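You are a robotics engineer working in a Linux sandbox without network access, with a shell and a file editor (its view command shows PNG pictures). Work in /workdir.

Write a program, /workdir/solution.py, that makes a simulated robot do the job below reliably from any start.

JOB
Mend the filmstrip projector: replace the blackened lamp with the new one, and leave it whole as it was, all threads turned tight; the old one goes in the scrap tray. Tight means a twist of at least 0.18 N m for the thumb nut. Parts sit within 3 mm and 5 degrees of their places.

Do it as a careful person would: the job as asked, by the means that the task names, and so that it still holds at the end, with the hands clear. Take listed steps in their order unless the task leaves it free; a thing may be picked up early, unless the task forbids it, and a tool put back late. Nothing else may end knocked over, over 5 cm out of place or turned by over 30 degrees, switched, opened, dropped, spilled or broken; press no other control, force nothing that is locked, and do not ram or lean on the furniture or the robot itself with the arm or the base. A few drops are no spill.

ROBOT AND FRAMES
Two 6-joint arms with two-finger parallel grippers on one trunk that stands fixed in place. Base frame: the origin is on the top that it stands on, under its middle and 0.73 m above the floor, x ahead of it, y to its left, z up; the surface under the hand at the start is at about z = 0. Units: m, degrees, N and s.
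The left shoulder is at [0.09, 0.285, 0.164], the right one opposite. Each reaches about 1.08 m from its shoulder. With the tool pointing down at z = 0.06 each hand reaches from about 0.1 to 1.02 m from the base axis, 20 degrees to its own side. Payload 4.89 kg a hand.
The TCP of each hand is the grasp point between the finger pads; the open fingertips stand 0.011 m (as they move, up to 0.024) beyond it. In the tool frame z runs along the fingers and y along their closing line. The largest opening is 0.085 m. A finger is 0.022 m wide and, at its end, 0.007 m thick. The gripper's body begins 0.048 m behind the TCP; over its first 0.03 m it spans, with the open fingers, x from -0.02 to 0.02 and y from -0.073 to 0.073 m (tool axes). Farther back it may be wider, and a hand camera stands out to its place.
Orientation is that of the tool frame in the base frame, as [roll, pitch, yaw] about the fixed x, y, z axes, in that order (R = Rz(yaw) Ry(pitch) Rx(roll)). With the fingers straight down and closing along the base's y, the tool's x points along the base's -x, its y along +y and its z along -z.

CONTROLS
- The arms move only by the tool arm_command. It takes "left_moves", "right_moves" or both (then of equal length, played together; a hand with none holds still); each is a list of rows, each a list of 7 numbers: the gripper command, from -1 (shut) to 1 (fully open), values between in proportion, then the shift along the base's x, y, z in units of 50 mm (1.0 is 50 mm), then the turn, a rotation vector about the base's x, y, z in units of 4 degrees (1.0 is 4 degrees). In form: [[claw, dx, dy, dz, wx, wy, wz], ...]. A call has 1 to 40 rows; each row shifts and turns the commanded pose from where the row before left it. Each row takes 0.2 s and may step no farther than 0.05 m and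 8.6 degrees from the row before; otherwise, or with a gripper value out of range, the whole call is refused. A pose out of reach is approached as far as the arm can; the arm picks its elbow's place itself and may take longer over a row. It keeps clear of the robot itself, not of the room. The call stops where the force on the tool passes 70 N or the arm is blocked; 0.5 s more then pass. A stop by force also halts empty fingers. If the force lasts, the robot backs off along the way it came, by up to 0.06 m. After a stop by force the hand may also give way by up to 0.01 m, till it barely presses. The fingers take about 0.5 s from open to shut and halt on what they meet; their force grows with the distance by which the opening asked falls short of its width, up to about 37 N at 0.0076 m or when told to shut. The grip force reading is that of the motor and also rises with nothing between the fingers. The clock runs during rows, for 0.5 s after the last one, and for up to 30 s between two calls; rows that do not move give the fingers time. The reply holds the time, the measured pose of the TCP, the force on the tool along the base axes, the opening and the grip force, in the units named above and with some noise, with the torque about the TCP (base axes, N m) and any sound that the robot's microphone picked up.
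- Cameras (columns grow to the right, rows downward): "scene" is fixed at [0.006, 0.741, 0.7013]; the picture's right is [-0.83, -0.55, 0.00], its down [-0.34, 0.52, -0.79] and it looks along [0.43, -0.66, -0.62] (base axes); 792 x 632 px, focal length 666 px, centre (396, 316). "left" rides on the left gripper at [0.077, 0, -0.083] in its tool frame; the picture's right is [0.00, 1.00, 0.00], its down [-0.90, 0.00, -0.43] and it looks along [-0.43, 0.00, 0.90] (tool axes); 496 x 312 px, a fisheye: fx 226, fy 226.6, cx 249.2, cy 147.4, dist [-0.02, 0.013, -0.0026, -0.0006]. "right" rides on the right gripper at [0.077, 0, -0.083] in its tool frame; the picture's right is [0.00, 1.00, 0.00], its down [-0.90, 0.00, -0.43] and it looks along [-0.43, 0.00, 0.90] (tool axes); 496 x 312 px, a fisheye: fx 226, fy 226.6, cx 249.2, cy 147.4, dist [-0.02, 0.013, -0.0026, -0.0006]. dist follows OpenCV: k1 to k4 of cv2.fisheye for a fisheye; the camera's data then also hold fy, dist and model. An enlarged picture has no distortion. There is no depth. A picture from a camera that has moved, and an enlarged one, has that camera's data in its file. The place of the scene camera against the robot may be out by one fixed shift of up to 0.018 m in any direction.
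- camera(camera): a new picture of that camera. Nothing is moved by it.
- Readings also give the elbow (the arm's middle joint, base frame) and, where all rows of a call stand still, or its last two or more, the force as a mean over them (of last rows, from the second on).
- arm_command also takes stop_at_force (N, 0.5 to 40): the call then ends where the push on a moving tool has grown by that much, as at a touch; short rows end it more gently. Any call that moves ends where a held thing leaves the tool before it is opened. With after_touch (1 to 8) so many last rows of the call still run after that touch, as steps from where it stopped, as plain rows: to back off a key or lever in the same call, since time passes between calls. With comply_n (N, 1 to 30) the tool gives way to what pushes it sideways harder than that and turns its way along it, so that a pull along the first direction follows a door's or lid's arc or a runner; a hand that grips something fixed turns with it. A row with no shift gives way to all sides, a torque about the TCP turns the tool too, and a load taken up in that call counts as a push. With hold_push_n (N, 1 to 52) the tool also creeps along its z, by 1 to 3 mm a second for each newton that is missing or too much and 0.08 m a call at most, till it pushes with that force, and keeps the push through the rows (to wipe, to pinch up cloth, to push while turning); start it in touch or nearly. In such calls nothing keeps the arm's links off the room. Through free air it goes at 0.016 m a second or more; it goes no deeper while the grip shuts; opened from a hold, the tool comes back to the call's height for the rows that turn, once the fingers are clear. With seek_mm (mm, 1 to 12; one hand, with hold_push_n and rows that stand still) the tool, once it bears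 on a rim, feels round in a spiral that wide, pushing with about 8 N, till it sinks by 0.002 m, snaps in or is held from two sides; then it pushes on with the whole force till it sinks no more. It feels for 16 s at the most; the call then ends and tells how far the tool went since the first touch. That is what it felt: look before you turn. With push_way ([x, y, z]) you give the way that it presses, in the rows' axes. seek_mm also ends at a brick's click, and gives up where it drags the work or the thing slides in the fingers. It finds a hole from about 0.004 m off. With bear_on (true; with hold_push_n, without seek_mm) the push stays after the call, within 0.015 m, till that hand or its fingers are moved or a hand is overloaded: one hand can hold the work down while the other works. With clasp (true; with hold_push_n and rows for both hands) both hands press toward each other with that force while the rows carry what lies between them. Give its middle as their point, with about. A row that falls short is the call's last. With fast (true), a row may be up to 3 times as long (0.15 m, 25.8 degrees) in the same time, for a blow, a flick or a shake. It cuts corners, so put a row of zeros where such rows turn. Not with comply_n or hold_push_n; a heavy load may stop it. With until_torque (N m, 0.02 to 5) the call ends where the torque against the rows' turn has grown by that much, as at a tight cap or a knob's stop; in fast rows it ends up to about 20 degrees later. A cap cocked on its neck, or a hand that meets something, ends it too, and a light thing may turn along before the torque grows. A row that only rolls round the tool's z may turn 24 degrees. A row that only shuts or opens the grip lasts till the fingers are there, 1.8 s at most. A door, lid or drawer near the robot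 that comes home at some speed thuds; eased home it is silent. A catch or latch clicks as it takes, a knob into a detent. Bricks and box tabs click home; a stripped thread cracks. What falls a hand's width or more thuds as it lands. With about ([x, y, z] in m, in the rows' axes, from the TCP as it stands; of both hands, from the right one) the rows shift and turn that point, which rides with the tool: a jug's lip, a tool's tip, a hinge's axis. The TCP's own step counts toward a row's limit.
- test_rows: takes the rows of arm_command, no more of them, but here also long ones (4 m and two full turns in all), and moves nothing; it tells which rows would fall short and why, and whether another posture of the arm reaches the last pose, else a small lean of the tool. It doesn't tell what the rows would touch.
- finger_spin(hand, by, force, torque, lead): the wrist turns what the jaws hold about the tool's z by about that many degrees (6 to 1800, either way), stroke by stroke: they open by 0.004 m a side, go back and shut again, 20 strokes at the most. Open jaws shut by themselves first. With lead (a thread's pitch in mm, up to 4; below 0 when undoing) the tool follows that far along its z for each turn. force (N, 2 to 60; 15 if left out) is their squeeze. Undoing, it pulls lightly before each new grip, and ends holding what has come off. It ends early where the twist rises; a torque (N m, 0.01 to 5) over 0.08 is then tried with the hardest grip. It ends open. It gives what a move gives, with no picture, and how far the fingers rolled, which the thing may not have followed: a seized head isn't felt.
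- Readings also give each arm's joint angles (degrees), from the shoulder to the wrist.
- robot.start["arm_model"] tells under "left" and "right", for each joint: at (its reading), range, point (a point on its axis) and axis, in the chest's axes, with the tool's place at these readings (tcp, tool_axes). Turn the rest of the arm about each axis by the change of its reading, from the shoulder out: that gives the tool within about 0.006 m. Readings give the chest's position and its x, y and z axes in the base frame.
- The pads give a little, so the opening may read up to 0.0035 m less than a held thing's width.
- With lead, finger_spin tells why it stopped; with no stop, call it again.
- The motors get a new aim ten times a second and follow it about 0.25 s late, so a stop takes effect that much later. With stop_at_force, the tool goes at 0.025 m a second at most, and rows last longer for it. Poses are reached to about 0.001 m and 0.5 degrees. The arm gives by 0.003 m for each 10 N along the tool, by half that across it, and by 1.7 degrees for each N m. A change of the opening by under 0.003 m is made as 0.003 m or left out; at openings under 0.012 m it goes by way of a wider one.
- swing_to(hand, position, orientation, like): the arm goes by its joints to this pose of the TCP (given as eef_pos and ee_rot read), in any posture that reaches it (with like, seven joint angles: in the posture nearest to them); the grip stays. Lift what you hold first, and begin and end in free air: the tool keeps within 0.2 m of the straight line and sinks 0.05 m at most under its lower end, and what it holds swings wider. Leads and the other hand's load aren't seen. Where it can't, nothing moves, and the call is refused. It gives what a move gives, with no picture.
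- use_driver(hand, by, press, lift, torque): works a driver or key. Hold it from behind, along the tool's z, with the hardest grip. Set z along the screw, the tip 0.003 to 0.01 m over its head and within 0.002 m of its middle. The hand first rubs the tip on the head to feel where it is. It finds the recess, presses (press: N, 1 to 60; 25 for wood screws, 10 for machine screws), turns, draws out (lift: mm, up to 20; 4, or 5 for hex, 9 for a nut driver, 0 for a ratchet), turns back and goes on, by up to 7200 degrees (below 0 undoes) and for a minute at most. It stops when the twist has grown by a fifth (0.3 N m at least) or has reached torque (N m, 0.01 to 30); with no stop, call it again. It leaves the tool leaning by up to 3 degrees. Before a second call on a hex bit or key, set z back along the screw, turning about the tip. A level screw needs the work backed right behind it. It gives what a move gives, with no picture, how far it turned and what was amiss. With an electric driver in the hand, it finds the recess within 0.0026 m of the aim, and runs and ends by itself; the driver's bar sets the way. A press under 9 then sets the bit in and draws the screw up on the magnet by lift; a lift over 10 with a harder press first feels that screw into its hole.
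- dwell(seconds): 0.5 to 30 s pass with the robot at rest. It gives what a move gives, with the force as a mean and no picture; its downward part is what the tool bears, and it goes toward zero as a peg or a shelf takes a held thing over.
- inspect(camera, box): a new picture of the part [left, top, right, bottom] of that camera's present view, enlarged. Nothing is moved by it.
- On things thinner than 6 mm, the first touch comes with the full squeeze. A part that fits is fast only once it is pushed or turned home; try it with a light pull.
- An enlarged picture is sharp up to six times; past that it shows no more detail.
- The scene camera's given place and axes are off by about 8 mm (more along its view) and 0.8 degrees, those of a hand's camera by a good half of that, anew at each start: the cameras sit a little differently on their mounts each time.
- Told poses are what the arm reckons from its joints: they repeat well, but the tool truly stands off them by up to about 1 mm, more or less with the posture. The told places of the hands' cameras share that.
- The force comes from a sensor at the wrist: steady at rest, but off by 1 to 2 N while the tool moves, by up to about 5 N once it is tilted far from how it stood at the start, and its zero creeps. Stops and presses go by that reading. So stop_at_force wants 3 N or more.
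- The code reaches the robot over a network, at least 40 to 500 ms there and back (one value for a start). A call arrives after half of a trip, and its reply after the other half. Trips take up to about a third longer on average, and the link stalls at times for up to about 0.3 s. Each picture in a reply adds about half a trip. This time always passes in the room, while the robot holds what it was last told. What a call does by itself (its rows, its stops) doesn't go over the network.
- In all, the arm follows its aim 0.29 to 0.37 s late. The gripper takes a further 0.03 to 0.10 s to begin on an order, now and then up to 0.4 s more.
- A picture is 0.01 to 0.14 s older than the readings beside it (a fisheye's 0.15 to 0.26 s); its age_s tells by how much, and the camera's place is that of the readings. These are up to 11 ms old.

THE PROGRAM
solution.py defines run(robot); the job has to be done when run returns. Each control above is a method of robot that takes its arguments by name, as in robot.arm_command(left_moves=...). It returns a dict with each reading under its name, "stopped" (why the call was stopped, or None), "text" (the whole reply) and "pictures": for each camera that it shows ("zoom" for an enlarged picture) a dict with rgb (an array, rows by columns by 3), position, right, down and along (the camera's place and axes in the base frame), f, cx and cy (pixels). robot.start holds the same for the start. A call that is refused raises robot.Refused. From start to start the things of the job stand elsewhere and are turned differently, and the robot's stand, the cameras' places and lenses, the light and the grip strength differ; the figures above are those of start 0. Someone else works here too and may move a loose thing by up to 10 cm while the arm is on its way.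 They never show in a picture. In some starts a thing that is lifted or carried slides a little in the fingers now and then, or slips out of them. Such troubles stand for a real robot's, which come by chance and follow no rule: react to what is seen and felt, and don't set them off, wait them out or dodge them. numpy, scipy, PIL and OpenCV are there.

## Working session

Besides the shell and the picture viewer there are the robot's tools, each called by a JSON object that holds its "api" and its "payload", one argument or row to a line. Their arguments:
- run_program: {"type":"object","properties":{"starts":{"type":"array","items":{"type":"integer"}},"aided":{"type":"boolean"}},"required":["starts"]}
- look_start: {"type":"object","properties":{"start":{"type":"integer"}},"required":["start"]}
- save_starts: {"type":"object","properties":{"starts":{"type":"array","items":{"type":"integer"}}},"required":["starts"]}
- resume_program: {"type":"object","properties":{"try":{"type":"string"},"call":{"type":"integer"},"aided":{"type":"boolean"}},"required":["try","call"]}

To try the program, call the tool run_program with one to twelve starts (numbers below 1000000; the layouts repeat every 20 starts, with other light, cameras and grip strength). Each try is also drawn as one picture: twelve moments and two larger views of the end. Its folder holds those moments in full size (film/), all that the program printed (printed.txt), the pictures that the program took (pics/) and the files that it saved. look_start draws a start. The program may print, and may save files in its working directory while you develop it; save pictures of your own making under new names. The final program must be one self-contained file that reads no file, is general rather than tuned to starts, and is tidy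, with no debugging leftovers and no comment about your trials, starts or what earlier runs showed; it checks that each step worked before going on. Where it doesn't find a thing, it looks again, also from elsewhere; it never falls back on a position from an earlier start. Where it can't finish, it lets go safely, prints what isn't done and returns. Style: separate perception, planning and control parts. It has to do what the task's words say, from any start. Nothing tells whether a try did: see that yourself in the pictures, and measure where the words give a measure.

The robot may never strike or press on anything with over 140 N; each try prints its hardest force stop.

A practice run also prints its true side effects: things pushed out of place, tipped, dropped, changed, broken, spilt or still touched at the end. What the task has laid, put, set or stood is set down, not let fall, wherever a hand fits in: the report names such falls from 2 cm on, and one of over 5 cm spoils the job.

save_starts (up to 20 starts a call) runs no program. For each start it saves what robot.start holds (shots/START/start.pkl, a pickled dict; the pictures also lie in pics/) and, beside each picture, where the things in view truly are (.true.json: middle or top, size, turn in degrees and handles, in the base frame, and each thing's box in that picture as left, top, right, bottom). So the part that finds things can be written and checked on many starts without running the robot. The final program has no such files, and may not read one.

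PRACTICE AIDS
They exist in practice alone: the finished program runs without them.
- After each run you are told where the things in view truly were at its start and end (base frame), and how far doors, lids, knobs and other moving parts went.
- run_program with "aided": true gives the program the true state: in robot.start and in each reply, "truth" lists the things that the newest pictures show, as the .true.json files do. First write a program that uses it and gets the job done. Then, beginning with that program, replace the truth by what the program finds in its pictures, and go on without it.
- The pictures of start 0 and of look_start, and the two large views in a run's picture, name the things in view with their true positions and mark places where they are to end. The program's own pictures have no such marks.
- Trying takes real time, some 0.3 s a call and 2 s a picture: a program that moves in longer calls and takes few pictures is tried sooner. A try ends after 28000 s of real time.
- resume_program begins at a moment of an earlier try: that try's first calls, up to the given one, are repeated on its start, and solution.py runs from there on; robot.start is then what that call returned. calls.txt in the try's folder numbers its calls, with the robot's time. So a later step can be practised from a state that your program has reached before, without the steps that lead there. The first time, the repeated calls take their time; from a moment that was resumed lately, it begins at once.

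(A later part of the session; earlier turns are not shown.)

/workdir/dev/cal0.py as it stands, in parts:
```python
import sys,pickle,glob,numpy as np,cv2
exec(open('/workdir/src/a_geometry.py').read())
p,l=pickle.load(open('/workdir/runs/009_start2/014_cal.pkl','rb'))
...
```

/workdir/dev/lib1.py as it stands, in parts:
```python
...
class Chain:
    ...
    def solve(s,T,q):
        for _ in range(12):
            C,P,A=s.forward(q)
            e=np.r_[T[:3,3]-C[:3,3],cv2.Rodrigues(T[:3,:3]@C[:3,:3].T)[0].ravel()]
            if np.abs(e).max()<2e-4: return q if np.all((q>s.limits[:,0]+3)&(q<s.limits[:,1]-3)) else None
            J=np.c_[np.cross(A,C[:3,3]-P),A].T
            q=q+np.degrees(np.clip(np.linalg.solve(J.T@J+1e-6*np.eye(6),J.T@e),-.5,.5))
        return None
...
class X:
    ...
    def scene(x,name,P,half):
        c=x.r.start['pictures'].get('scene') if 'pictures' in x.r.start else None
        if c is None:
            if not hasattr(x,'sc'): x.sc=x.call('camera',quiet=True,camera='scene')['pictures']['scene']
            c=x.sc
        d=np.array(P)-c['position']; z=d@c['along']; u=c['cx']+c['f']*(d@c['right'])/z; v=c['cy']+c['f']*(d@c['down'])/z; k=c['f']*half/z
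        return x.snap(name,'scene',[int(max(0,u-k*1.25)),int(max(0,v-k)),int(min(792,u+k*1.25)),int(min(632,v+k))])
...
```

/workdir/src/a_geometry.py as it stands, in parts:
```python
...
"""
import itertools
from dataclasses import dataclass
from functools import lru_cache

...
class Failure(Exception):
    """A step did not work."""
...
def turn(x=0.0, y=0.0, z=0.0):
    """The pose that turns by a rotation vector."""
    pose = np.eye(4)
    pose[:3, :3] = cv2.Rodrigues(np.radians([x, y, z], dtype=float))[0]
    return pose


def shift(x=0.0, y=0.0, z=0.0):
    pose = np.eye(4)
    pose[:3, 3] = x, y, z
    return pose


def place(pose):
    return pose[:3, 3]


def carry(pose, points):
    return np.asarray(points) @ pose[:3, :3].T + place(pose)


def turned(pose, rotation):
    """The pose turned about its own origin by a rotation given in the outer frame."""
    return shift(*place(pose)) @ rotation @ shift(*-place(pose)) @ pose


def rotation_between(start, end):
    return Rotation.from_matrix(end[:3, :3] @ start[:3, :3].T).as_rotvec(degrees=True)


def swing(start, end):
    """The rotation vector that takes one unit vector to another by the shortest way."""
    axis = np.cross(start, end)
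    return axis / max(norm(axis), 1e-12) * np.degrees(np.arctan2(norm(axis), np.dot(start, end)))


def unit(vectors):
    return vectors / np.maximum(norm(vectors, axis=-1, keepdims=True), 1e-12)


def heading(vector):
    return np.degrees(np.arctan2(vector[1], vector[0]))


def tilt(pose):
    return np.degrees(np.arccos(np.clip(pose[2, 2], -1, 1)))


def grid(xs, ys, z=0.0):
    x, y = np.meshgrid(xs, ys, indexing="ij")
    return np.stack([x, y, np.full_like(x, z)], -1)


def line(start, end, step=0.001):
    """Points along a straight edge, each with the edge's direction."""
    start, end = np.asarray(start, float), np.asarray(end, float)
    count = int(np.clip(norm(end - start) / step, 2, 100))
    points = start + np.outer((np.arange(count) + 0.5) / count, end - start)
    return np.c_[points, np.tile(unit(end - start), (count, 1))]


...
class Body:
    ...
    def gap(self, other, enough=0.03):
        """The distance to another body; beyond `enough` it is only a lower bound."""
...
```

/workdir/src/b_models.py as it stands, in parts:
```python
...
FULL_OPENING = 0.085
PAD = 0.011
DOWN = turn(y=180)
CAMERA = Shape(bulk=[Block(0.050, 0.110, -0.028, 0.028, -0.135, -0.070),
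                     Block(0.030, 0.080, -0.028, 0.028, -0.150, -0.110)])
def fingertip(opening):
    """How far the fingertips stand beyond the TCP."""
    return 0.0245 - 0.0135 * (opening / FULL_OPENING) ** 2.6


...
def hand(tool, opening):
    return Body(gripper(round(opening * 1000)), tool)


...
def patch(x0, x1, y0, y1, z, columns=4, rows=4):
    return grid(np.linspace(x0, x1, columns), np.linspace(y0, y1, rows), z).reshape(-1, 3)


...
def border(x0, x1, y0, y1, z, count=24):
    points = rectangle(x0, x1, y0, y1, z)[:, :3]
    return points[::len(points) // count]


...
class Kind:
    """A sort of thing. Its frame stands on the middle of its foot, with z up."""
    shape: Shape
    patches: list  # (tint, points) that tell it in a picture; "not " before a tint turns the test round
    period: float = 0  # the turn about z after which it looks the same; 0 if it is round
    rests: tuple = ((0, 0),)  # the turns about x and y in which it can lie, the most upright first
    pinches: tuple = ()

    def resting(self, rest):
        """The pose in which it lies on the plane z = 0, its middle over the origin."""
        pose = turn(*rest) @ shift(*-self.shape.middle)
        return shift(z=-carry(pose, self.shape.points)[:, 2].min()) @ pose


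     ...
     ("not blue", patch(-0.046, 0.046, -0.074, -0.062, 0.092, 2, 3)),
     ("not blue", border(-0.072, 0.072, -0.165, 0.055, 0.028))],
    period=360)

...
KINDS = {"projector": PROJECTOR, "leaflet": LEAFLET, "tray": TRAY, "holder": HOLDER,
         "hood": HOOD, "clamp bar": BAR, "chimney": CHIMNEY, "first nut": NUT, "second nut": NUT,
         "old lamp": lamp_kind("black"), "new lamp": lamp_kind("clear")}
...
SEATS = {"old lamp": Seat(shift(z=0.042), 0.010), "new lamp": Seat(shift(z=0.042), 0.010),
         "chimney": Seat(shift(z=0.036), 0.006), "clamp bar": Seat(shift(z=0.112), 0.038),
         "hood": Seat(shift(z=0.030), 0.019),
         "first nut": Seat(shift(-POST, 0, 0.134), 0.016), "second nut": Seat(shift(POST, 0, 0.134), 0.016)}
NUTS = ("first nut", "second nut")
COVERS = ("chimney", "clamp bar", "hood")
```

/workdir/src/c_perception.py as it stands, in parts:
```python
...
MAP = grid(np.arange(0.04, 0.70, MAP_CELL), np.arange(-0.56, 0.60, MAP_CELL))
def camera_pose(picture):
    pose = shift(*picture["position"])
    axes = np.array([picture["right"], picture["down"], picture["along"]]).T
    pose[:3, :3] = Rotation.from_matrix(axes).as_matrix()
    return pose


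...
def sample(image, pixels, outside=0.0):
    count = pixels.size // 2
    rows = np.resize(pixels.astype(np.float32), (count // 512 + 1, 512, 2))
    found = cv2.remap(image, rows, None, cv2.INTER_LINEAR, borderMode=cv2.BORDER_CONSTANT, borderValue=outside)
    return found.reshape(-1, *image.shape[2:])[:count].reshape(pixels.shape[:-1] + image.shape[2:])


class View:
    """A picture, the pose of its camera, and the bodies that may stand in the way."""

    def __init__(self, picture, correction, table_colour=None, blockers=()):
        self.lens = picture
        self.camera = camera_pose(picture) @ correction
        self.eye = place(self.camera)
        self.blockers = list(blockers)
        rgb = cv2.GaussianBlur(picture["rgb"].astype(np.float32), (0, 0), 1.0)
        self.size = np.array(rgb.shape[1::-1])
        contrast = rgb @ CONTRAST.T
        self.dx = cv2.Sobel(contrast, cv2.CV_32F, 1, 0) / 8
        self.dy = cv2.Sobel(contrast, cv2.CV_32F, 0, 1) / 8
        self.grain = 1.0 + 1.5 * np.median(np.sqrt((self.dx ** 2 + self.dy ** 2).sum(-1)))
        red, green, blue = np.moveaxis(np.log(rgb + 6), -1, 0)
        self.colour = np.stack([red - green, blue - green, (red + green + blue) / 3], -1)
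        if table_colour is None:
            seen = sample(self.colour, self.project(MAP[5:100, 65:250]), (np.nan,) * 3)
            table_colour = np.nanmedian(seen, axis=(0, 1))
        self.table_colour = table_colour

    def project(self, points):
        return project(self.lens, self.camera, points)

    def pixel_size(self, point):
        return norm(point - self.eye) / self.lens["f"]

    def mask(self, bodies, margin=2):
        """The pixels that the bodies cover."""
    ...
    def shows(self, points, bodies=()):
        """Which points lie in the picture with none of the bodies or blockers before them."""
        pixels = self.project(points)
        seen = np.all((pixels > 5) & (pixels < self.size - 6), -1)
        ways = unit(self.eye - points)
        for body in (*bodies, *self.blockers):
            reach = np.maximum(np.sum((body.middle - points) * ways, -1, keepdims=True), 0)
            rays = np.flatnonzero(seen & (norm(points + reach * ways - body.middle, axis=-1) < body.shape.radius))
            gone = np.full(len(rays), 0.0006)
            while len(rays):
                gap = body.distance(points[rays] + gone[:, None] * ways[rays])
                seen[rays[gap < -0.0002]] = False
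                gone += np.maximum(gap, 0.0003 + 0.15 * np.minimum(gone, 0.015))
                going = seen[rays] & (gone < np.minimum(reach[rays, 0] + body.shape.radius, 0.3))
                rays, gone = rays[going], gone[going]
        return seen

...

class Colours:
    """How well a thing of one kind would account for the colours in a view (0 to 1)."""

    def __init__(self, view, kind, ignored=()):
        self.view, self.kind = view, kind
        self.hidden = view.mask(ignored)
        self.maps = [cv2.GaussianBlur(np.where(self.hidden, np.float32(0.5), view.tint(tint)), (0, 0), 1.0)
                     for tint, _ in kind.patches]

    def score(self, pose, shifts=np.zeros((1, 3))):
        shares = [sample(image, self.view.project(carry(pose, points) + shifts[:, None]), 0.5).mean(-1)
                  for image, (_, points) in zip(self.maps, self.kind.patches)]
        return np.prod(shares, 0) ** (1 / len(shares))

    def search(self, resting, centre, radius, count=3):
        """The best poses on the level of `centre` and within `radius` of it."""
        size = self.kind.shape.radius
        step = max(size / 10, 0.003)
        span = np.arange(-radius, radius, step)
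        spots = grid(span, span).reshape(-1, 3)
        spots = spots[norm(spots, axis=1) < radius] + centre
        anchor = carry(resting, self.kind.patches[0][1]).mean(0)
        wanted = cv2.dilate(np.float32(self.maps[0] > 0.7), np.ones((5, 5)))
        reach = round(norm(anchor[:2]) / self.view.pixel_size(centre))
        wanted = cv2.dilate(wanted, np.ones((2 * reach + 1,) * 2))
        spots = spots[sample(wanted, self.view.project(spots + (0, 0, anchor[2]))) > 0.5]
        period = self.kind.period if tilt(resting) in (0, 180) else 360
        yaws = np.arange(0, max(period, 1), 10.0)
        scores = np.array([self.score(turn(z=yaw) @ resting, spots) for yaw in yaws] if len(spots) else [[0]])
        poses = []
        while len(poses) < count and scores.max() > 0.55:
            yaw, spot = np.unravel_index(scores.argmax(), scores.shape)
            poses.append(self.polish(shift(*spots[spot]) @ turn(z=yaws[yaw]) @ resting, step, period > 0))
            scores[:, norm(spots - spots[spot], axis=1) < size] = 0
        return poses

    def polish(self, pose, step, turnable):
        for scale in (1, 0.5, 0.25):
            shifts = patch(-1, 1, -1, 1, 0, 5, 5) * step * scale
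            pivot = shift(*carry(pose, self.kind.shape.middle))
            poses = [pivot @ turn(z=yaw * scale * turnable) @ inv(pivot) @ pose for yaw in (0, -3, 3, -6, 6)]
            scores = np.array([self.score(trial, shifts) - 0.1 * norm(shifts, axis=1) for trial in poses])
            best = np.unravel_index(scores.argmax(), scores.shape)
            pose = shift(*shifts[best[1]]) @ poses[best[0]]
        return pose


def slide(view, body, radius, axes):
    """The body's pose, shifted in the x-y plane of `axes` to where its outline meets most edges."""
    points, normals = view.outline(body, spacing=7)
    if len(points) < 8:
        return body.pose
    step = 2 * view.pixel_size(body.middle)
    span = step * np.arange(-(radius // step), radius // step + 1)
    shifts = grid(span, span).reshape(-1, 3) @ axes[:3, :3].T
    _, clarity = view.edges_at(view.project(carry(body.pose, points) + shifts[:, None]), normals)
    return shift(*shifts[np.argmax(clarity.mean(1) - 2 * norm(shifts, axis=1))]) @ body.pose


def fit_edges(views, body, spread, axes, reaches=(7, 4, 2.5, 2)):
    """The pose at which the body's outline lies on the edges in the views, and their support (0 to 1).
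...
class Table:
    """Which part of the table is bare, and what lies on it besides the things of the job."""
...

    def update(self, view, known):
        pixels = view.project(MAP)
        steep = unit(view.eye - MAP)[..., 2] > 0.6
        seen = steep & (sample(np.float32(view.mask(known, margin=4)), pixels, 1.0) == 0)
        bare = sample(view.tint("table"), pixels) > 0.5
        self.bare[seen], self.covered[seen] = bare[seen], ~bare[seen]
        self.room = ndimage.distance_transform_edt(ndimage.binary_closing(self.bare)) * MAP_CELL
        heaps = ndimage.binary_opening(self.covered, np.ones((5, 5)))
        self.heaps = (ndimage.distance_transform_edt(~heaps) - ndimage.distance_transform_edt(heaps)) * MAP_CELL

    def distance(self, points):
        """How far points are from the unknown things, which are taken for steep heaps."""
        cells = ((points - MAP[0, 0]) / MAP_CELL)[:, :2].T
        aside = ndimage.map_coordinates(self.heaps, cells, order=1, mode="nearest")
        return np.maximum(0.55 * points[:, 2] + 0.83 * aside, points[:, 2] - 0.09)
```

View /workdir/pics/b.png

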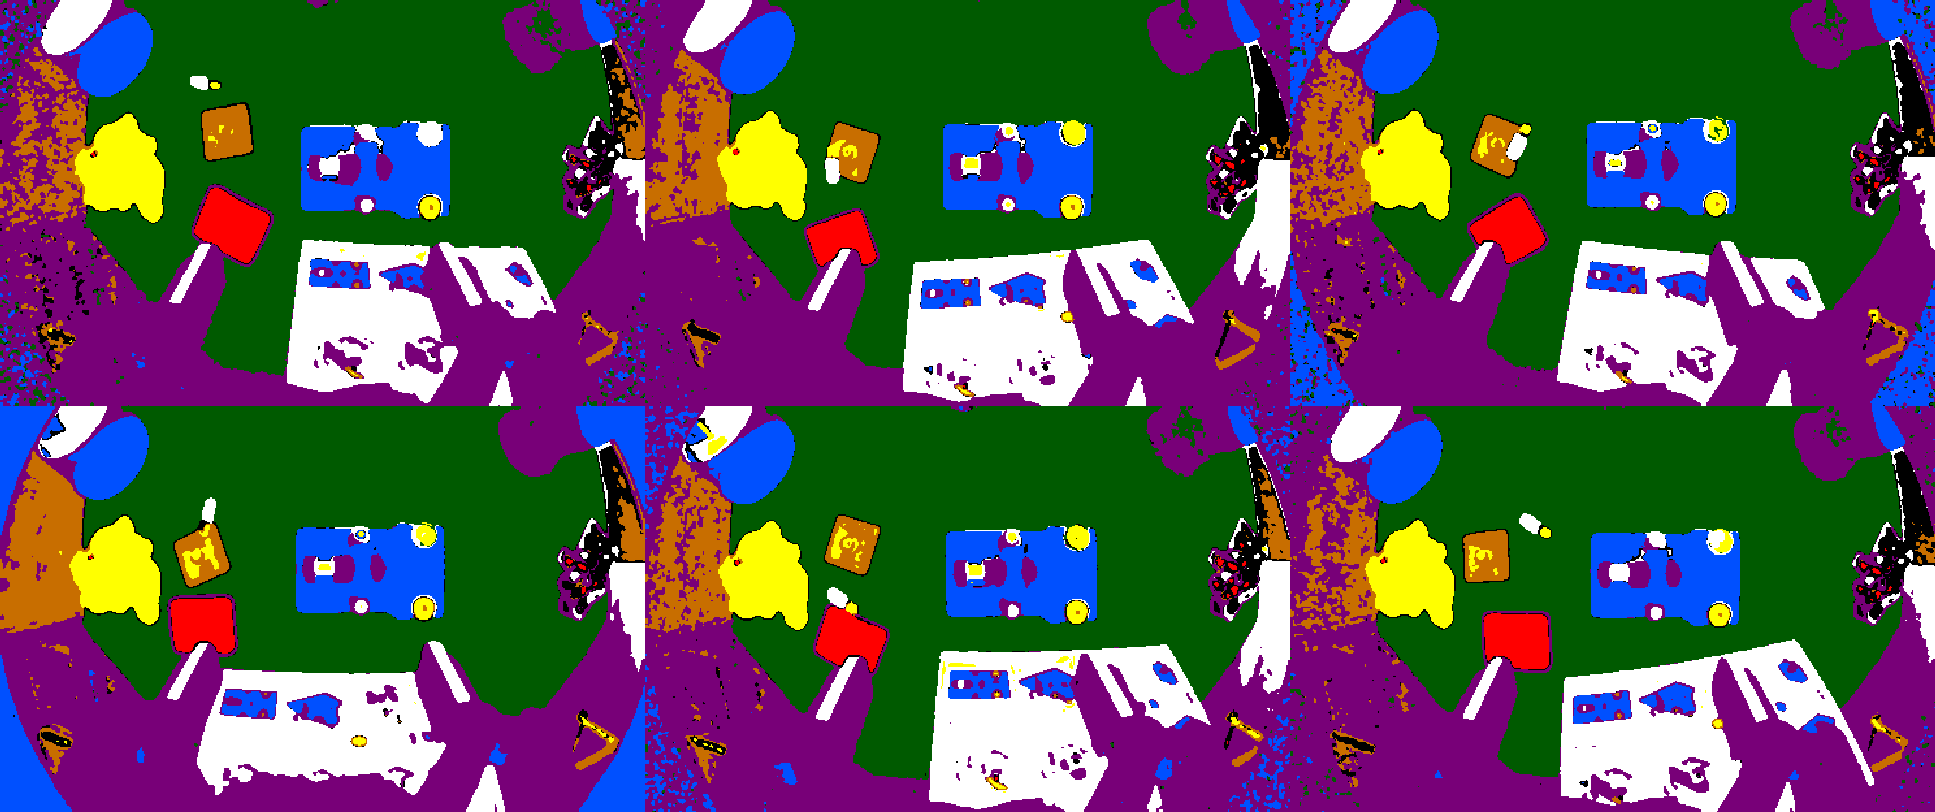

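```bash
cd /workdir && python3 - <<'EOF'
p='/workdir/src/c_perception.py'
s=open(p).read()
s=s.replace('''    """A picture, the pose of its camera, and the bodies that may stand in the way."""

    def __init__(self, picture, correction, table_colour=None, blockers=()):''','''    """A picture, the pose of its camera, and by name the bodies that were known when it was taken."""

    def __init__(self, picture, correction, table_colour, bodies):''')
s=s.replace("        self.blockers = list(blockers)\n","        self.bodies = bodies\n")
s=s.replace('''    def project(self, points):
        return project(self.lens''','''    def without(self, *names):
        view = copy(self)
        view.bodies = {name: body for name, body in self.bodies.items() if name not in names}
        return view

    def project(self, points):
        return project(self.lens''')
s=s.replace('with none of the bodies or blockers before them','with no body before them').replace("for body in (*bodies, *self.blockers):","for body in (*bodies, *self.bodies.values()):")
a=s.index('class Colours:'); b=s.index('def slide(')
s=s[:a]+'''class Colours:
    """How well a thing of one kind would account for the colours in a view (0 to 1)."""

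    def __init__(self, view, kind):
        self.view, self.kind = view, kind
        hidden = view.mask(body for name, body in view.bodies.items() if name not in SUPPORTS)
        self.maps = [cv2.GaussianBlur(np.where(hidden, np.float32(0.5), view.tint(tint)), (0, 0), 1.0)
                     for tint, _ in kind.patches]

    def score(self, pose, shifts=np.zeros((1, 3))):
        shares = [sample(image, self.view.project(carry(pose, points) + shifts[:, None]), 0.5).mean(-1)
                  for image, (_, points) in zip(self.maps, self.kind.patches)]
        return np.prod(shares, 0) ** (1 / len(shares))

    def search(self, resting, centre, radius, count=3):
        """The best poses on the level of `centre` and within `radius` of it."""
        size = self.kind.shape.radius
        step = np.clip(size / 12, 0.0025, 0.007)
        span = np.arange(-radius, radius, step)
        spots = grid(span, span).reshape(-1, 3)
        spots = spots[norm(spots, axis=1) < radius] + centre
        anchors = carry(resting, self.kind.patches[0][1])
        slack = round(norm(anchors[:, :2], axis=1).min() / self.view.pixel_size(centre))
        wanted = cv2.dilate(np.float32(self.maps[0] > 0.7), np.ones((2 * slack + 1,) * 2))
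        spots = spots[sample(wanted, self.view.project(spots + (0, 0, anchors[:, 2].mean()))) > 0.5]
        if not len(spots):
            return []
        period = self.kind.period if abs(resting[2, 2]) > 0.99 else 360
        twist = np.degrees(2 * step / size) * (period > 0)
        yaws = np.arange(0, period, twist) if period else [0]
        scores = np.array([self.score(turn(z=yaw) @ resting, spots) for yaw in yaws])
        poses = []
        while len(poses) < count and scores.max() > 0.55:
            yaw, spot = np.unravel_index(scores.argmax(), scores.shape)
            poses.append(self.polish(shift(*spots[spot]) @ turn(z=yaws[yaw]) @ resting, step, twist))
            scores[:, norm(spots - spots[spot], axis=1) < min(size, 0.04)] = 0
        return poses

    def polish(self, pose, step, twist):
        for scale in (1, 0.5, 0.25):
            shifts = patch(-1, 1, -1, 1, 0, 5, 5) * step * scale
            pivot = shift(*carry(pose, self.kind.shape.middle))
            poses = [pivot @ turn(z=share * twist * scale) @ inv(pivot) @ pose for share in (0, -0.3, 0.3, -0.6, 0.6)]
            scores = np.array([self.score(trial, shifts) - 0.1 * norm(shifts, axis=1) for trial in poses])
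            best = np.unravel_index(scores.argmax(), scores.shape)
            pose = shift(*shifts[best[1]]) @ poses[best[0]]
        return pose


'''+s[b:]
s=s.replace('''    def update(self, view, known):
        pixels = view.project(MAP)
        steep = unit(view.eye - MAP)[..., 2] > 0.6
        seen = steep & (sample(np.float32(view.mask(known, margin=4)), pixels, 1.0) == 0)''','''    def update(self, view):
        pixels = view.project(MAP)
        steep = unit(view.eye - MAP)[..., 2] > 0.6
        seen = steep & (sample(np.float32(view.mask(view.bodies.values(), margin=4)), pixels, 1.0) == 0)''')
s+='''class Scene:
    """What is known of the things: their poses, which are on the projector and which is held."""

    def __init__(self):
        self.poses = {}
        self.mounted = set()
        self.held = None
        self.in_hand = None
        self.table = Table()

    def body(self, name):
        return Body(KINDS[name].shape, self.poses[name])

    def bodies(self, *without):
        return {name: self.body(name) for name in self.poses if name not in (self.held, *without)}

    def load(self, tool, in_hand=None):
        return Body(KINDS[self.held].shape, tool @ (self.in_hand if in_hand is None else in_hand))

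    def seat(self, name):
        return self.poses["projector"] @ SEATS[name].pose

    def record(self, name, pose):
        """Note a pose; of those that look the same, the one nearest to the last known."""
        if name in self.poses:
            before, period = self.poses[name], KINDS[name].period
            if period:
                pose = max((pose @ turn(z=angle) for angle in range(0, 360, period)),
                           key=lambda twin: twin[:3, 0] @ before[:3, 0])
            if name == "projector":
                self.poses.update({part: pose @ inv(before) @ self.poses[part] for part in self.mounted})
        self.poses[name] = pose


class Eye:
    """Finds and measures things with the hand's camera, from wherever the hand is."""

    FLAT = (10, 10, 0.3, 0.1, 0.1, 10)
    RAISED = (10, 10, 5, 0.3, 0.3, 10)
    LOOSE = (10, 10, 6, 10, 10, 10)
    PINCHED = (6, 0.5, 6, 0.3, 5, 0.7)

    def __init__(self, arm, scene):
        self.arm, self.scene = arm, scene
        self.lens = arm.robot.start["pictures"][arm.side]
        self.mount = inv(arm.pose) @ camera_pose(self.lens)
        self.correction = np.eye(4)
        self.table_colour = None

    def view(self, point=None, half=None):
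        """The whole picture, or an enlarged one that shows `half` to each side of a point."""
        if point is None:
            picture = self.arm.call("camera", camera=self.arm.side)["pictures"][self.arm.side]
        else:
            camera = self.arm.pose @ self.mount @ self.correction
            size = np.array(self.lens["rgb"].shape[1::-1])
            reach = np.clip(self.lens["f"] * np.arctan(half / norm(point - place(camera))), 30, size.min() / 2)
            middle = np.clip(project(self.lens, camera, point), reach, size - reach)
            box = [int(edge) for edge in (*(middle - reach), *(middle + reach))]
            picture = self.arm.call("inspect", camera=self.arm.side, box=box)["pictures"]["zoom"]
        tool = camera_pose(picture) @ inv(self.mount)
        bodies = {"hand": hand(tool, self.arm.opening), **self.scene.bodies()}
        if self.scene.held:
            bodies[self.scene.held] = self.scene.load(tool)
        view = View(picture, self.correction, self.table_colour, bodies)
        self.table_colour = view.table_colour
        return view

    def close_view(self, name):
        body = self.scene.load(self.arm.pose) if name == self.scene.held else self.scene.body(name)
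        if name == "projector":
            return self.view(carry(body.pose, (0, -0.02, 0.1)), 0.085)
        return self.view(body.middle, body.shape.radius + 0.018)

    def measure(self, name, views, spread=FLAT, radius=0.010):
        """Refine the pose of a thing that is about where it was. Tells whether it is there."""
        views = [view.without(name) for view in views]
        shape = KINDS[name].shape
        pose = slide(views[-1], self.scene.body(name), radius, np.eye(4))
        pose, support = fit_edges(views, Body(shape, pose), spread, np.eye(4))
        there = support > KINDS[name].support
        if there:
            self.scene.record(name, pose)
        return there

    def measure_load(self):
        """Refine the held part's pose in the hand. Tells whether it was seen there."""
        name = self.scene.held
        view = self.close_view(name).without(name)
        tool, load = view.bodies["hand"].pose, self.scene.load(view.bodies["hand"].pose)
        fits = []
        for pitch in (0, -8, 8, -16, 16):
            pivot = tool @ shift(z=0.015)
            pose = slide(view, Body(load.shape, pivot @ turn(y=pitch) @ inv(pivot) @ load.pose), 0.008, tool)
            fits.append(fit_edges([view], Body(load.shape, pose), self.PINCHED, tool))
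            if fits[-1][1] > KINDS[name].support + 0.12:
                break
        pose, support = max(fits, key=lambda fit: fit[1])
        if support > KINDS[name].support:
            self.scene.in_hand = inv(tool) @ pose
        return support > KINDS[name].support

    def sightings(self, name, view, centre, radius, count):
        """Poses that the colours speak for, the likeliest first."""
        kind = KINDS[name]
        colours = Colours(view, kind)
        poses = [pose for rest in kind.rests if rest != (0, -90)
                 for pose in colours.search(kind.resting(rest), centre, radius, count)]
        return sorted(poses, key=lambda pose: -colours.score(pose)[0])

    def rested(self, body, view):
        """The body moved toward the eye until it no longer sticks in what lies under it."""
        supports = [other for name, other in view.bodies.items() if name in SUPPORTS]
        for rise in np.arange(0, 0.016, 0.002):
            raised = Body(body.shape, shift(*rise * unit(view.eye - body.middle)) @ body.pose)
            if all(raised.gap(support) > -0.0025 for support in supports):
                return raised
        return None

    def find(self, name, wide, centre, radius, level=0.0):
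        """Search a wide view for a thing, and make sure of it in an enlarged one."""
        kind, riders = KINDS[name], self.scene.mounted if name == "projector" else ()
        spread = self.RAISED if kind.pinches else self.FLAT
        tried = []
        for pose in self.sightings(name, wide.without(name, *riders), np.r_[centre[:2], level], radius, 4):
            body = Body(kind.shape, pose)
            if kind.pinches and self.rested(body, wide) is None or any(norm(body.middle - m) < 0.02 for m in tried):
                continue
            tried.append(body.middle)
            view = self.view(body.middle, 1.3 * body.shape.radius + 0.02).without(name, *riders)
            colours, fits = Colours(view, kind), []
            for near in self.sightings(name, view, np.r_[body.middle[:2], level], 0.03, 1):
                start = self.rested(Body(kind.shape, near), view) if kind.pinches else Body(kind.shape, near)
                if start is not None:
                    fit, support = fit_edges([view], start, spread, np.eye(4))
                    fits.append((support, colours.score(fit)[0], fit))
            support, colour, fit = max(fits, key=lambda f: f[0] * f[1], default=(0, 0, None))
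            if colour > 0.7 and support > 0.7 * kind.support:
                self.scene.record(name, fit)
                return True
            if len(tried) == 4:
                break
        return False

    def missing(self, wide):
        """The loose things whose colours aren't where the wide view should show them."""
        names = []
        for name, body in self.scene.bodies(*self.scene.mounted).items():
            view = wide.without(name, *(self.scene.mounted if name == "projector" else ()))
            in_sight = view.shows(carry(body.pose, KINDS[name].patches[0][1])).mean() > 0.7
            if in_sight and Colours(view, KINDS[name]).score(body.pose)[0] < 0.45:
                names.append(name)
        return names


'''
open(p,'w').write(s)
p='/workdir/src/a_geometry.py'
s=open(p).read()
s=s.replace("import itertools\n","import itertools\nfrom copy import copy\n")
open(p,'w').write(s)
p='/workdir/src/b_models.py'
s=open(p).read()
s=s.replace('''    pinches: tuple = ()
''','''    pinches: tuple = ()
    support: float = 0.4  # the share of its outline that has to show as edges
''')
s=s.replace('''border(-0.072, 0.072, -0.165, 0.055, 0.028))],
    period=360)''','''border(-0.072, 0.072, -0.165, 0.055, 0.028))],
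    period=360, support=0.25)''')
s=s.replace('''COVERS = ("chimney", "clamp bar", "hood")
''','''COVERS = ("chimney", "clamp bar", "hood")
SUPPORTS = ("projector", "tray", "holder")
''')
open(p,'w').write(s)
EOF
cat > src/d_planning.py <<'EOF'
# ==================================================================================================
# Planning
# ==================================================================================================

def straight(start, end, step=0.03, other_way=False):
    """Poses from one to another along a line; `other_way` takes the long way round the tool's z."""
    lean = swing(start[:3, 2], end[:3, 2])
    roll = heading((inv(turned(start, turn(*lean))) @ end)[:3, 0])
    if other_way:
        roll -= np.copysign(360, roll)
    way = place(end) - place(start)
    count = int(np.ceil(max(norm(way) / step, np.hypot(norm(lean), roll) / 8, 1)))
    return [shift(*way * share) @ turned(start, turn(*lean * share)) @ turn(z=roll * share)
            for share in np.arange(1, count + 1) / count]


def pointing_down(point, yaw=0.0, pitch=0.0):
    return shift(*point) @ turn(z=yaw) @ DOWN @ turn(y=pitch)


def at_height(pose, height):
    return shift(z=height - pose[2, 3]) @ pose


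def backed_off(tool, distance=0.055):
    return tool @ shift(z=-distance)


class Chain:
    """The arm's joints, to keep a path within their ranges and the wrist clear of things."""

    def __init__(self, start, side):
        model, chest = start["arm_model"][side], np.array(start["chest position"])
        self.used = [index for index, axis in enumerate(model["axis"]) if norm(axis) > 0.5]
        self.points = np.array(model["point"])[self.used] + chest
        self.axes = unit(np.array(model["axis"])[self.used])
        self.rest = np.array(model["at"])[self.used]
        self.limits = np.array(model["range"])[self.used] + (4, -4)
        self.tool = shift(*(model["tcp"] + chest))
        self.tool[:3, :3] = Rotation.from_matrix(np.array(model["tool_axes"]).T).as_matrix()

    def forward(self, angles):
        motion, points, axes = np.eye(4), [], []
        for point, axis, angle in zip(self.points, self.axes, angles - self.rest):
            points.append(carry(motion, point))
            axes.append(motion[:3, :3] @ axis)
            motion = motion @ shift(*point) @ turn(*axis * angle) @ shift(*-point)
        return motion @ self.tool, np.array(points), np.array(axes)

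    def wrists(self, path, joints):
        """The wrist's joint centres along a path, or None where a joint would leave its range."""
        angles, centres = np.array(joints)[self.used], []
        for goal in path:
            for _ in range(12):
                tool, points, axes = self.forward(angles)
                error = np.r_[place(goal) - place(tool), np.radians(rotation_between(tool, goal))]
                if np.abs(error).max() < 1e-3:
                    break
                slopes = np.c_[np.cross(axes, place(tool) - points), axes].T
                change = np.linalg.solve(slopes.T @ slopes + 1e-6 * np.eye(6), slopes.T @ error)
                angles = angles + np.degrees(np.clip(change, -0.5, 0.5))
            if np.abs(error).max() > 1e-3 or np.any((angles < self.limits[:, 0]) | (angles > self.limits[:, 1])):
                return None
            centres += [points[3] - 0.02 * axes[3], points[4], points[5]]
        return np.array(centres)


@dataclass
class Grip:
    """How a part is to be taken: the pinch, the part's pose, and its pose in the tool frame."""
    pinch: Pinch
    part: np.ndarray
    in_hand: np.ndarray

    @property
    def tool(self):
        return self.part @ inv(self.in_hand)


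def grip_on(kind, pose, pinch, closing, lean):
    """The grip that closes along a level direction, the tool leaning about it."""
    if not kind.period:
        across = np.cross(pose[:3, 2], (0, 0, 1)) if pinch.way else closing
        pose = pose @ turn(z=heading(pose[:3, :3].T @ across) - 90)
    if pinch.way:
        closing = pose[:3, :3] @ pinch.way * np.sign(pose[:3, :3] @ pinch.way @ closing)
    tool = pointing_down(carry(pose, (0, 0, pinch.height)), heading(closing) - 90)
    tool = turned(tool, turn(*swing(tool[:3, 1], closing))) @ turn(y=lean)
    sine, cosine = np.sin(np.radians(lean)), np.cos(np.radians(lean))
    beyond = (pinch.depth - (PAD - 0.005 * abs(sine)) * abs(sine)) / cosine
    tool = tool @ shift(0.005 * sine, 0, beyond - fingertip(pinch.width))
    return Grip(pinch, pose, inv(tool) @ pose)


def grips(kind, pose):
    """Every grip on a part as it lies, the plainest first."""
    for pinch in kind.pinches:
        if pinch.way:
            lines = [pose[:3, :3] @ pinch.way]
        elif abs(pose[2, 2]) < 0.9:
            lines = [unit(np.cross(pose[:3, 2], (0, 0, 1)))]
        else:
            lines = [turn(z=yaw)[:3, 1] for yaw in range(0, 180, 30)]
        closings = sorted((line * side for line in lines for side in (1, -1) if abs(line[2]) < 0.5),
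                          key=lambda closing: -closing[1])
        for lean, closing in itertools.product((0, 50, 58, -32, 20, -20) if not pinch.way else (0, 15, -15), closings):
            yield grip_on(kind, pose, pinch, closing, lean)


def rests_within_reach(kind, in_hand, opening):
    """The rests in which a part so held can be set down with the hand above the table."""
    for rest in kind.rests:
        tool = kind.resting(rest) @ inv(in_hand)
        lowest = min(hand(tool, opening).points[:, 2].min(), Body(CAMERA, tool).points[:, 2].min() - 0.004)
        if lowest > 0.0003:
            yield rest


class Planner:
    """Chooses grips, places and paths that are within reach and clear of the things."""

    MARGIN = 0.018
    WRIST = 0.065

    def __init__(self, arm, scene):
        self.arm, self.scene = arm, scene
        self.chain = Chain(arm.robot.start, arm.side)

    def clearance(self, tool, opening, without=(), loaded=False):
        movers = [hand(tool, opening), Body(CAMERA, tool)] + ([self.scene.load(tool)] if loaded else [])
        gaps = [mover.gap(body) for mover in movers for body in self.scene.bodies(*without).values()]
        return min(*gaps, *(self.scene.table.distance(mover.points).min() for mover in movers))

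    def passable(self, tool, opening):
        loaded = self.scene.held is not None
        lowest = min(hand(tool, opening).points[:, 2].min(), Body(CAMERA, tool).points[:, 2].min(),
                     self.scene.load(tool).points[:, 2].min() if loaded else 1)
        return lowest > 0.3 or lowest > self.MARGIN and self.clearance(tool, opening, (), loaded) > self.MARGIN

    def reachable(self, path):
        wrists = self.chain.wrists(path, self.arm.joints)
        if wrists is None or "leaflet" in self.scene.poses and self.scene.body("leaflet").distance(wrists).min() < self.WRIST:
            return False
        return self.arm.reaches(path)

    def route(self, goal, opening, then=None):
        """A path up, across and down to the goal from which `then` can be reached, or None."""
        start = self.arm.pose
        last = [] if then is None else straight(goal, then)
        for other_way in (False, True):
            if self.chain.wrists(straight(start, goal, 0.1, other_way)[::-3][::-1] + last, self.arm.joints) is None:
                continue
            for height in np.arange(max(start[2, 3], goal[2, 3]), 0.5, 0.02):
                up, over = at_height(start, height), at_height(goal, height)
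                across = straight(up, over, other_way=other_way)
                if all(self.passable(tool, opening) for tool in [up, *across]):
                    path = straight(start, up) + across + straight(over, goal)
                    if self.reachable(path + last):
                        return path
                    break
        return None

    def first_route(self, goals):
        for goal in goals:
            path = self.route(goal, self.arm.opening)
            if path:
                return path
        raise Failure("no way leads there")

    def grip(self, name):
        """A grip on a part and the path to its approach: one that lets it be stood up, if any does."""
        kind, pose = KINDS[name], self.scene.poses[name]
        if name in self.scene.mounted:
            options, without = self.seat_grips(name, pose), ("projector", *self.scene.mounted)
        else:
            options, without = list(grips(kind, pose)), (name,)
        ranked = []
        for order, grip in enumerate(options):
            rest = next(rests_within_reach(kind, grip.in_hand, grip.pinch.width), None)
            opening = grip.pinch.opening
            room = min(self.clearance(backed_off(grip.tool, back), opening, without) for back in (0, 0.025, 0.055))
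            if rest is not None and room > 0.001 and Body(CAMERA, grip.tool).points[:, 2].min() > 0.004:
                ranked.append((abs(rest[1]), room < 0.004, order, grip))
        for *_, grip in sorted(ranked)[:16]:
            path = self.route(backed_off(grip.tool), grip.pinch.opening, then=grip.tool)
            if path:
                return grip, path
        raise Failure(f"no grip on the {name} is free and within reach")

    def seat_grips(self, name, pose):
        """On the projector the fingers come from above and close across the line of the posts."""
        kind, across = KINDS[name], self.scene.poses["projector"][:3, 1]
        return [grip_on(kind, pose, kind.pinches[0], closing, 0)
                for closing in sorted((across, -across), key=lambda closing: -closing[1])]

    def spots(self, name):
        """Bare places on the table for the held part, the nearest first."""
        shape = KINDS[name].shape
        size = shape.radius if tilt(self.scene.load(self.arm.pose).pose) > 45 else norm(shape.points[:, :2], axis=1).max()
        spots = MAP[::4, ::4][self.scene.table.room[::4, ::4] > size + 0.012]
        for other, body in self.scene.bodies(*self.scene.mounted).items():
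            apart = 0.05 if KINDS[other].pinches else 0.022
            spots = spots[body.distance(spots + (0, 0, 0.01)) > size + apart]
        shoulder = self.chain.points[0]
        spots = spots[np.abs(norm((spots - shoulder)[:, :2], axis=1) - 0.48) < 0.19]
        return spots[np.argsort(norm((spots - place(self.arm.pose))[:, :2], axis=1))]

    def set_down(self, name, pinch, spots, leans=(0,)):
        """The tool's pose for setting the held part down at one of the spots, and the path to over it."""
        kind, in_hand = KINDS[name], self.scene.in_hand
        facing, tries = heading(self.arm.pose[:3, 1]), 0
        for rest in rests_within_reach(kind, in_hand, pinch.width):
            level = kind.resting(rest) @ inv(in_hand)
            level = turn(z=facing - heading(level[:3, 1])) @ level
            for lean, spot, yaw in itertools.product(leans, spots, (0, -45, 45, -90, 90, 180, -135, 135)):
                tool = shift(*spot) @ turn(y=-lean) @ turn(z=yaw) @ level
                if min(self.clearance(pose, pinch.opening) for pose in (tool, backed_off(tool))) < 0.012:
                    continue
                path = self.route(shift(z=0.025) @ tool, pinch.width, then=tool)
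                if path:
                    return tool, path
                tries += 1
                if tries % 60 == 0:
                    break
        raise Failure(f"there is no free place for the {name}")


EOF
cat > src/e_control.py <<'EOF'
# ==================================================================================================
# Control
# ==================================================================================================

class Dropped(Failure):
    """The held part has left the fingers."""


class Arm:
    """One arm of the robot. Every move checks that it got there and still holds what it held."""

    ROW_SHIFT, ROW_TURN, ROWS = 0.05, 4.0, 40

    def __init__(self, robot, side):
        self.robot, self.side = robot, side
        self.readings = dict(robot.start)
        self.claw = 1.0
        self.held_width = None
        self.sounds = ""

    def reading(self, name):
        return self.readings[f"{self.side}_{name}"]

    @property
    def pose(self):
        pose = shift(*self.reading("eef_pos"))
        pose[:3, :3] = Rotation.from_euler("xyz", self.reading("ee_rot"), degrees=True).as_matrix()
        return pose

    @property
    def joints(self):
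        return self.reading("joint angles")

    @property
    def opening(self):
        return self.reading("grip_width")

    @property
    def force(self):
        return np.array(self.reading("contact_force"))

    def call(self, control, **arguments):
        try:
            reply = getattr(self.robot, control)(**arguments)
        except self.robot.Refused as refusal:
            raise Failure(f"{control} was refused: {refusal}") from None
        self.readings.update(reply)
        self.sounds += " ".join(text for text in reply["text"].splitlines() if text.startswith("heard"))
        return reply

    def rows(self, path):
        return [[self.claw, *map(float, (place(end) - place(start)) / self.ROW_SHIFT),
                 *map(float, rotation_between(start, end) / self.ROW_TURN)]
                for start, end in zip([self.pose, *path], path)]

    def still(self, count):
        return [[self.claw, 0, 0, 0, 0, 0, 0]] * count

    def command(self, rows, **options):
        """Play rows. Returns why they were stopped, or None."""
        for first in range(0, len(rows), self.ROWS):
            reply = self.call("arm_command", **{f"{self.side}_moves": rows[first:first + self.ROWS]}, **options)
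            if self.held_width is not None and self.opening < 0.5 * self.held_width:
                raise Dropped("the part slipped out of the fingers")
            if "out of reach" in reply["text"]:
                raise Failure("the arm fell short of its goal")
            if reply["stopped"]:
                return reply["stopped"]
        return None

    def reaches(self, path):
        poses = path[::-(len(path) // self.ROWS + 1)][::-1]
        return "every row is in reach" in self.call("test_rows", **{f"{self.side}_moves": self.rows(poses)})["text"]

    def follow(self, path):
        """Go along a path through free air and come to rest."""
        stopped = self.command(self.rows(path) + self.still(2))
        if stopped or norm(place(self.pose) - place(path[-1])) > 0.006:
            raise Failure(f"the hand did not get to its goal: {stopped}")

    def move(self, goal, step=0.02):
        self.follow(straight(self.pose, goal, step))

    def feel(self, goal, force=5.0):
        """Go slowly toward a goal. Tells whether a touch stopped the hand."""
        return self.command(self.rows(straight(self.pose, goal, 0.004)), stop_at_force=force) is not None

    def press(self, force, **options):
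        self.command(self.still(10), hold_push_n=force, push_way=[0, 0, -1], **options)

    def open(self, width):
        self.claw, self.held_width = float(np.clip(2 * width / FULL_OPENING - 1, -1, 1)), None
        self.command(self.still(2))

    def close(self, width):
        """Shut the fingers. Tells whether they hold something about that wide."""
        self.claw = -1.0
        self.command(self.still(2))
        if abs(self.opening - width) < 0.0035:
            self.held_width = width
        return self.held_width is not None

    def spin(self, angle, **options):
        """Turn a nut stroke by stroke. Returns how far the fingers rolled, and why they stopped."""
        self.held_width = None
        reply = self.call("finger_spin", hand=self.side, by=angle, force=30, lead=np.copysign(1.0, angle), **options)
        self.claw = -1.0 if self.reading("finger_force") > 10 else 2 * self.opening / FULL_OPENING - 1
        return reply.get("fingers rolled", 0.0), reply["stopped"] or ""


EOF
grep -n "rolled" -m2 runs/013_start2/printed.txt; python3 - <<'EOF'
import pickle,glob
for f in sorted(glob.glob('/workdir/runs/005_start2/022_hood.pkl')):
    p,l=pickle.load(open(f,'rb')); print({k:v for k,v in l.items() if not k.startswith(('left_','right_','truth','arm_model','text'))})
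EOF
grep -h heard runs/*/printed.txt | cut -c1-330 | head
```

```text
6:6 finger 277.1 l [0.2874, 0.12, 0.1609] [179.6, 0.8, -0.1] F [-0.2, -0.4, 0.5] T [0.06, -0.05, 0.0] w 0.0403 0.1 fingers rolled: 1200.0 strokes: 7
8:8 finger 341.1 l [0.2865, 0.1195, 0.1585] [-179.4, 0.9, -0.3] F [-0.5, -0.3, 0.0] T [0.06, -0.08, 0.0] w 0.0403 0.0 fingers rolled: 900.0 strokes: 6
{'stopped': None, 'time': 468.3, 'chest position': [-0.0002, 0.0001, 0.1639], 'chest axes': [[1.0, -0.0001, 0.0], [0.0001, 1.0, 0.0], [0.0, 0.0, 1.0]], '2.75 times; it has an f, cx and cy of its own': '', "left joints allow a turn about the tool's z of": [200.0, -140.0], '3.78 times; it has an f, cx and cy of its own': '', 'left hand out of reach, approached as far as the arm can': "row 1 (row 1: the arm would meet the robot's body; short by 0.003 m and 0.0 degrees)", 'fingers rolled': -290.0, 'strokes': 3, 'heard': 'thud', '2.80 times; it has an f, cx and cy of its own': ''}
     None ["left joints allow a turn about the tool's z of: [20.0, -10.0]", 'heard: thud']
     None ['heard: pop']
     None ['heard: snap']
     None ['heard: pop']
8 arm_co 663.1 l [0.3291, 0.1203, 0.101] [-179.3, 2.2, -179.9] F [0.0, -1.2, 0.7] T [0.06, 0.0, 0.01] w 0.0243 35.3 the left tool went since the first touch: [-0.002, 0.0003, -0.0013] heard: snap stopped in row 10 (left hand): it sank and bears again, or is held from two sides; the commanded pose is now the measured one
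```

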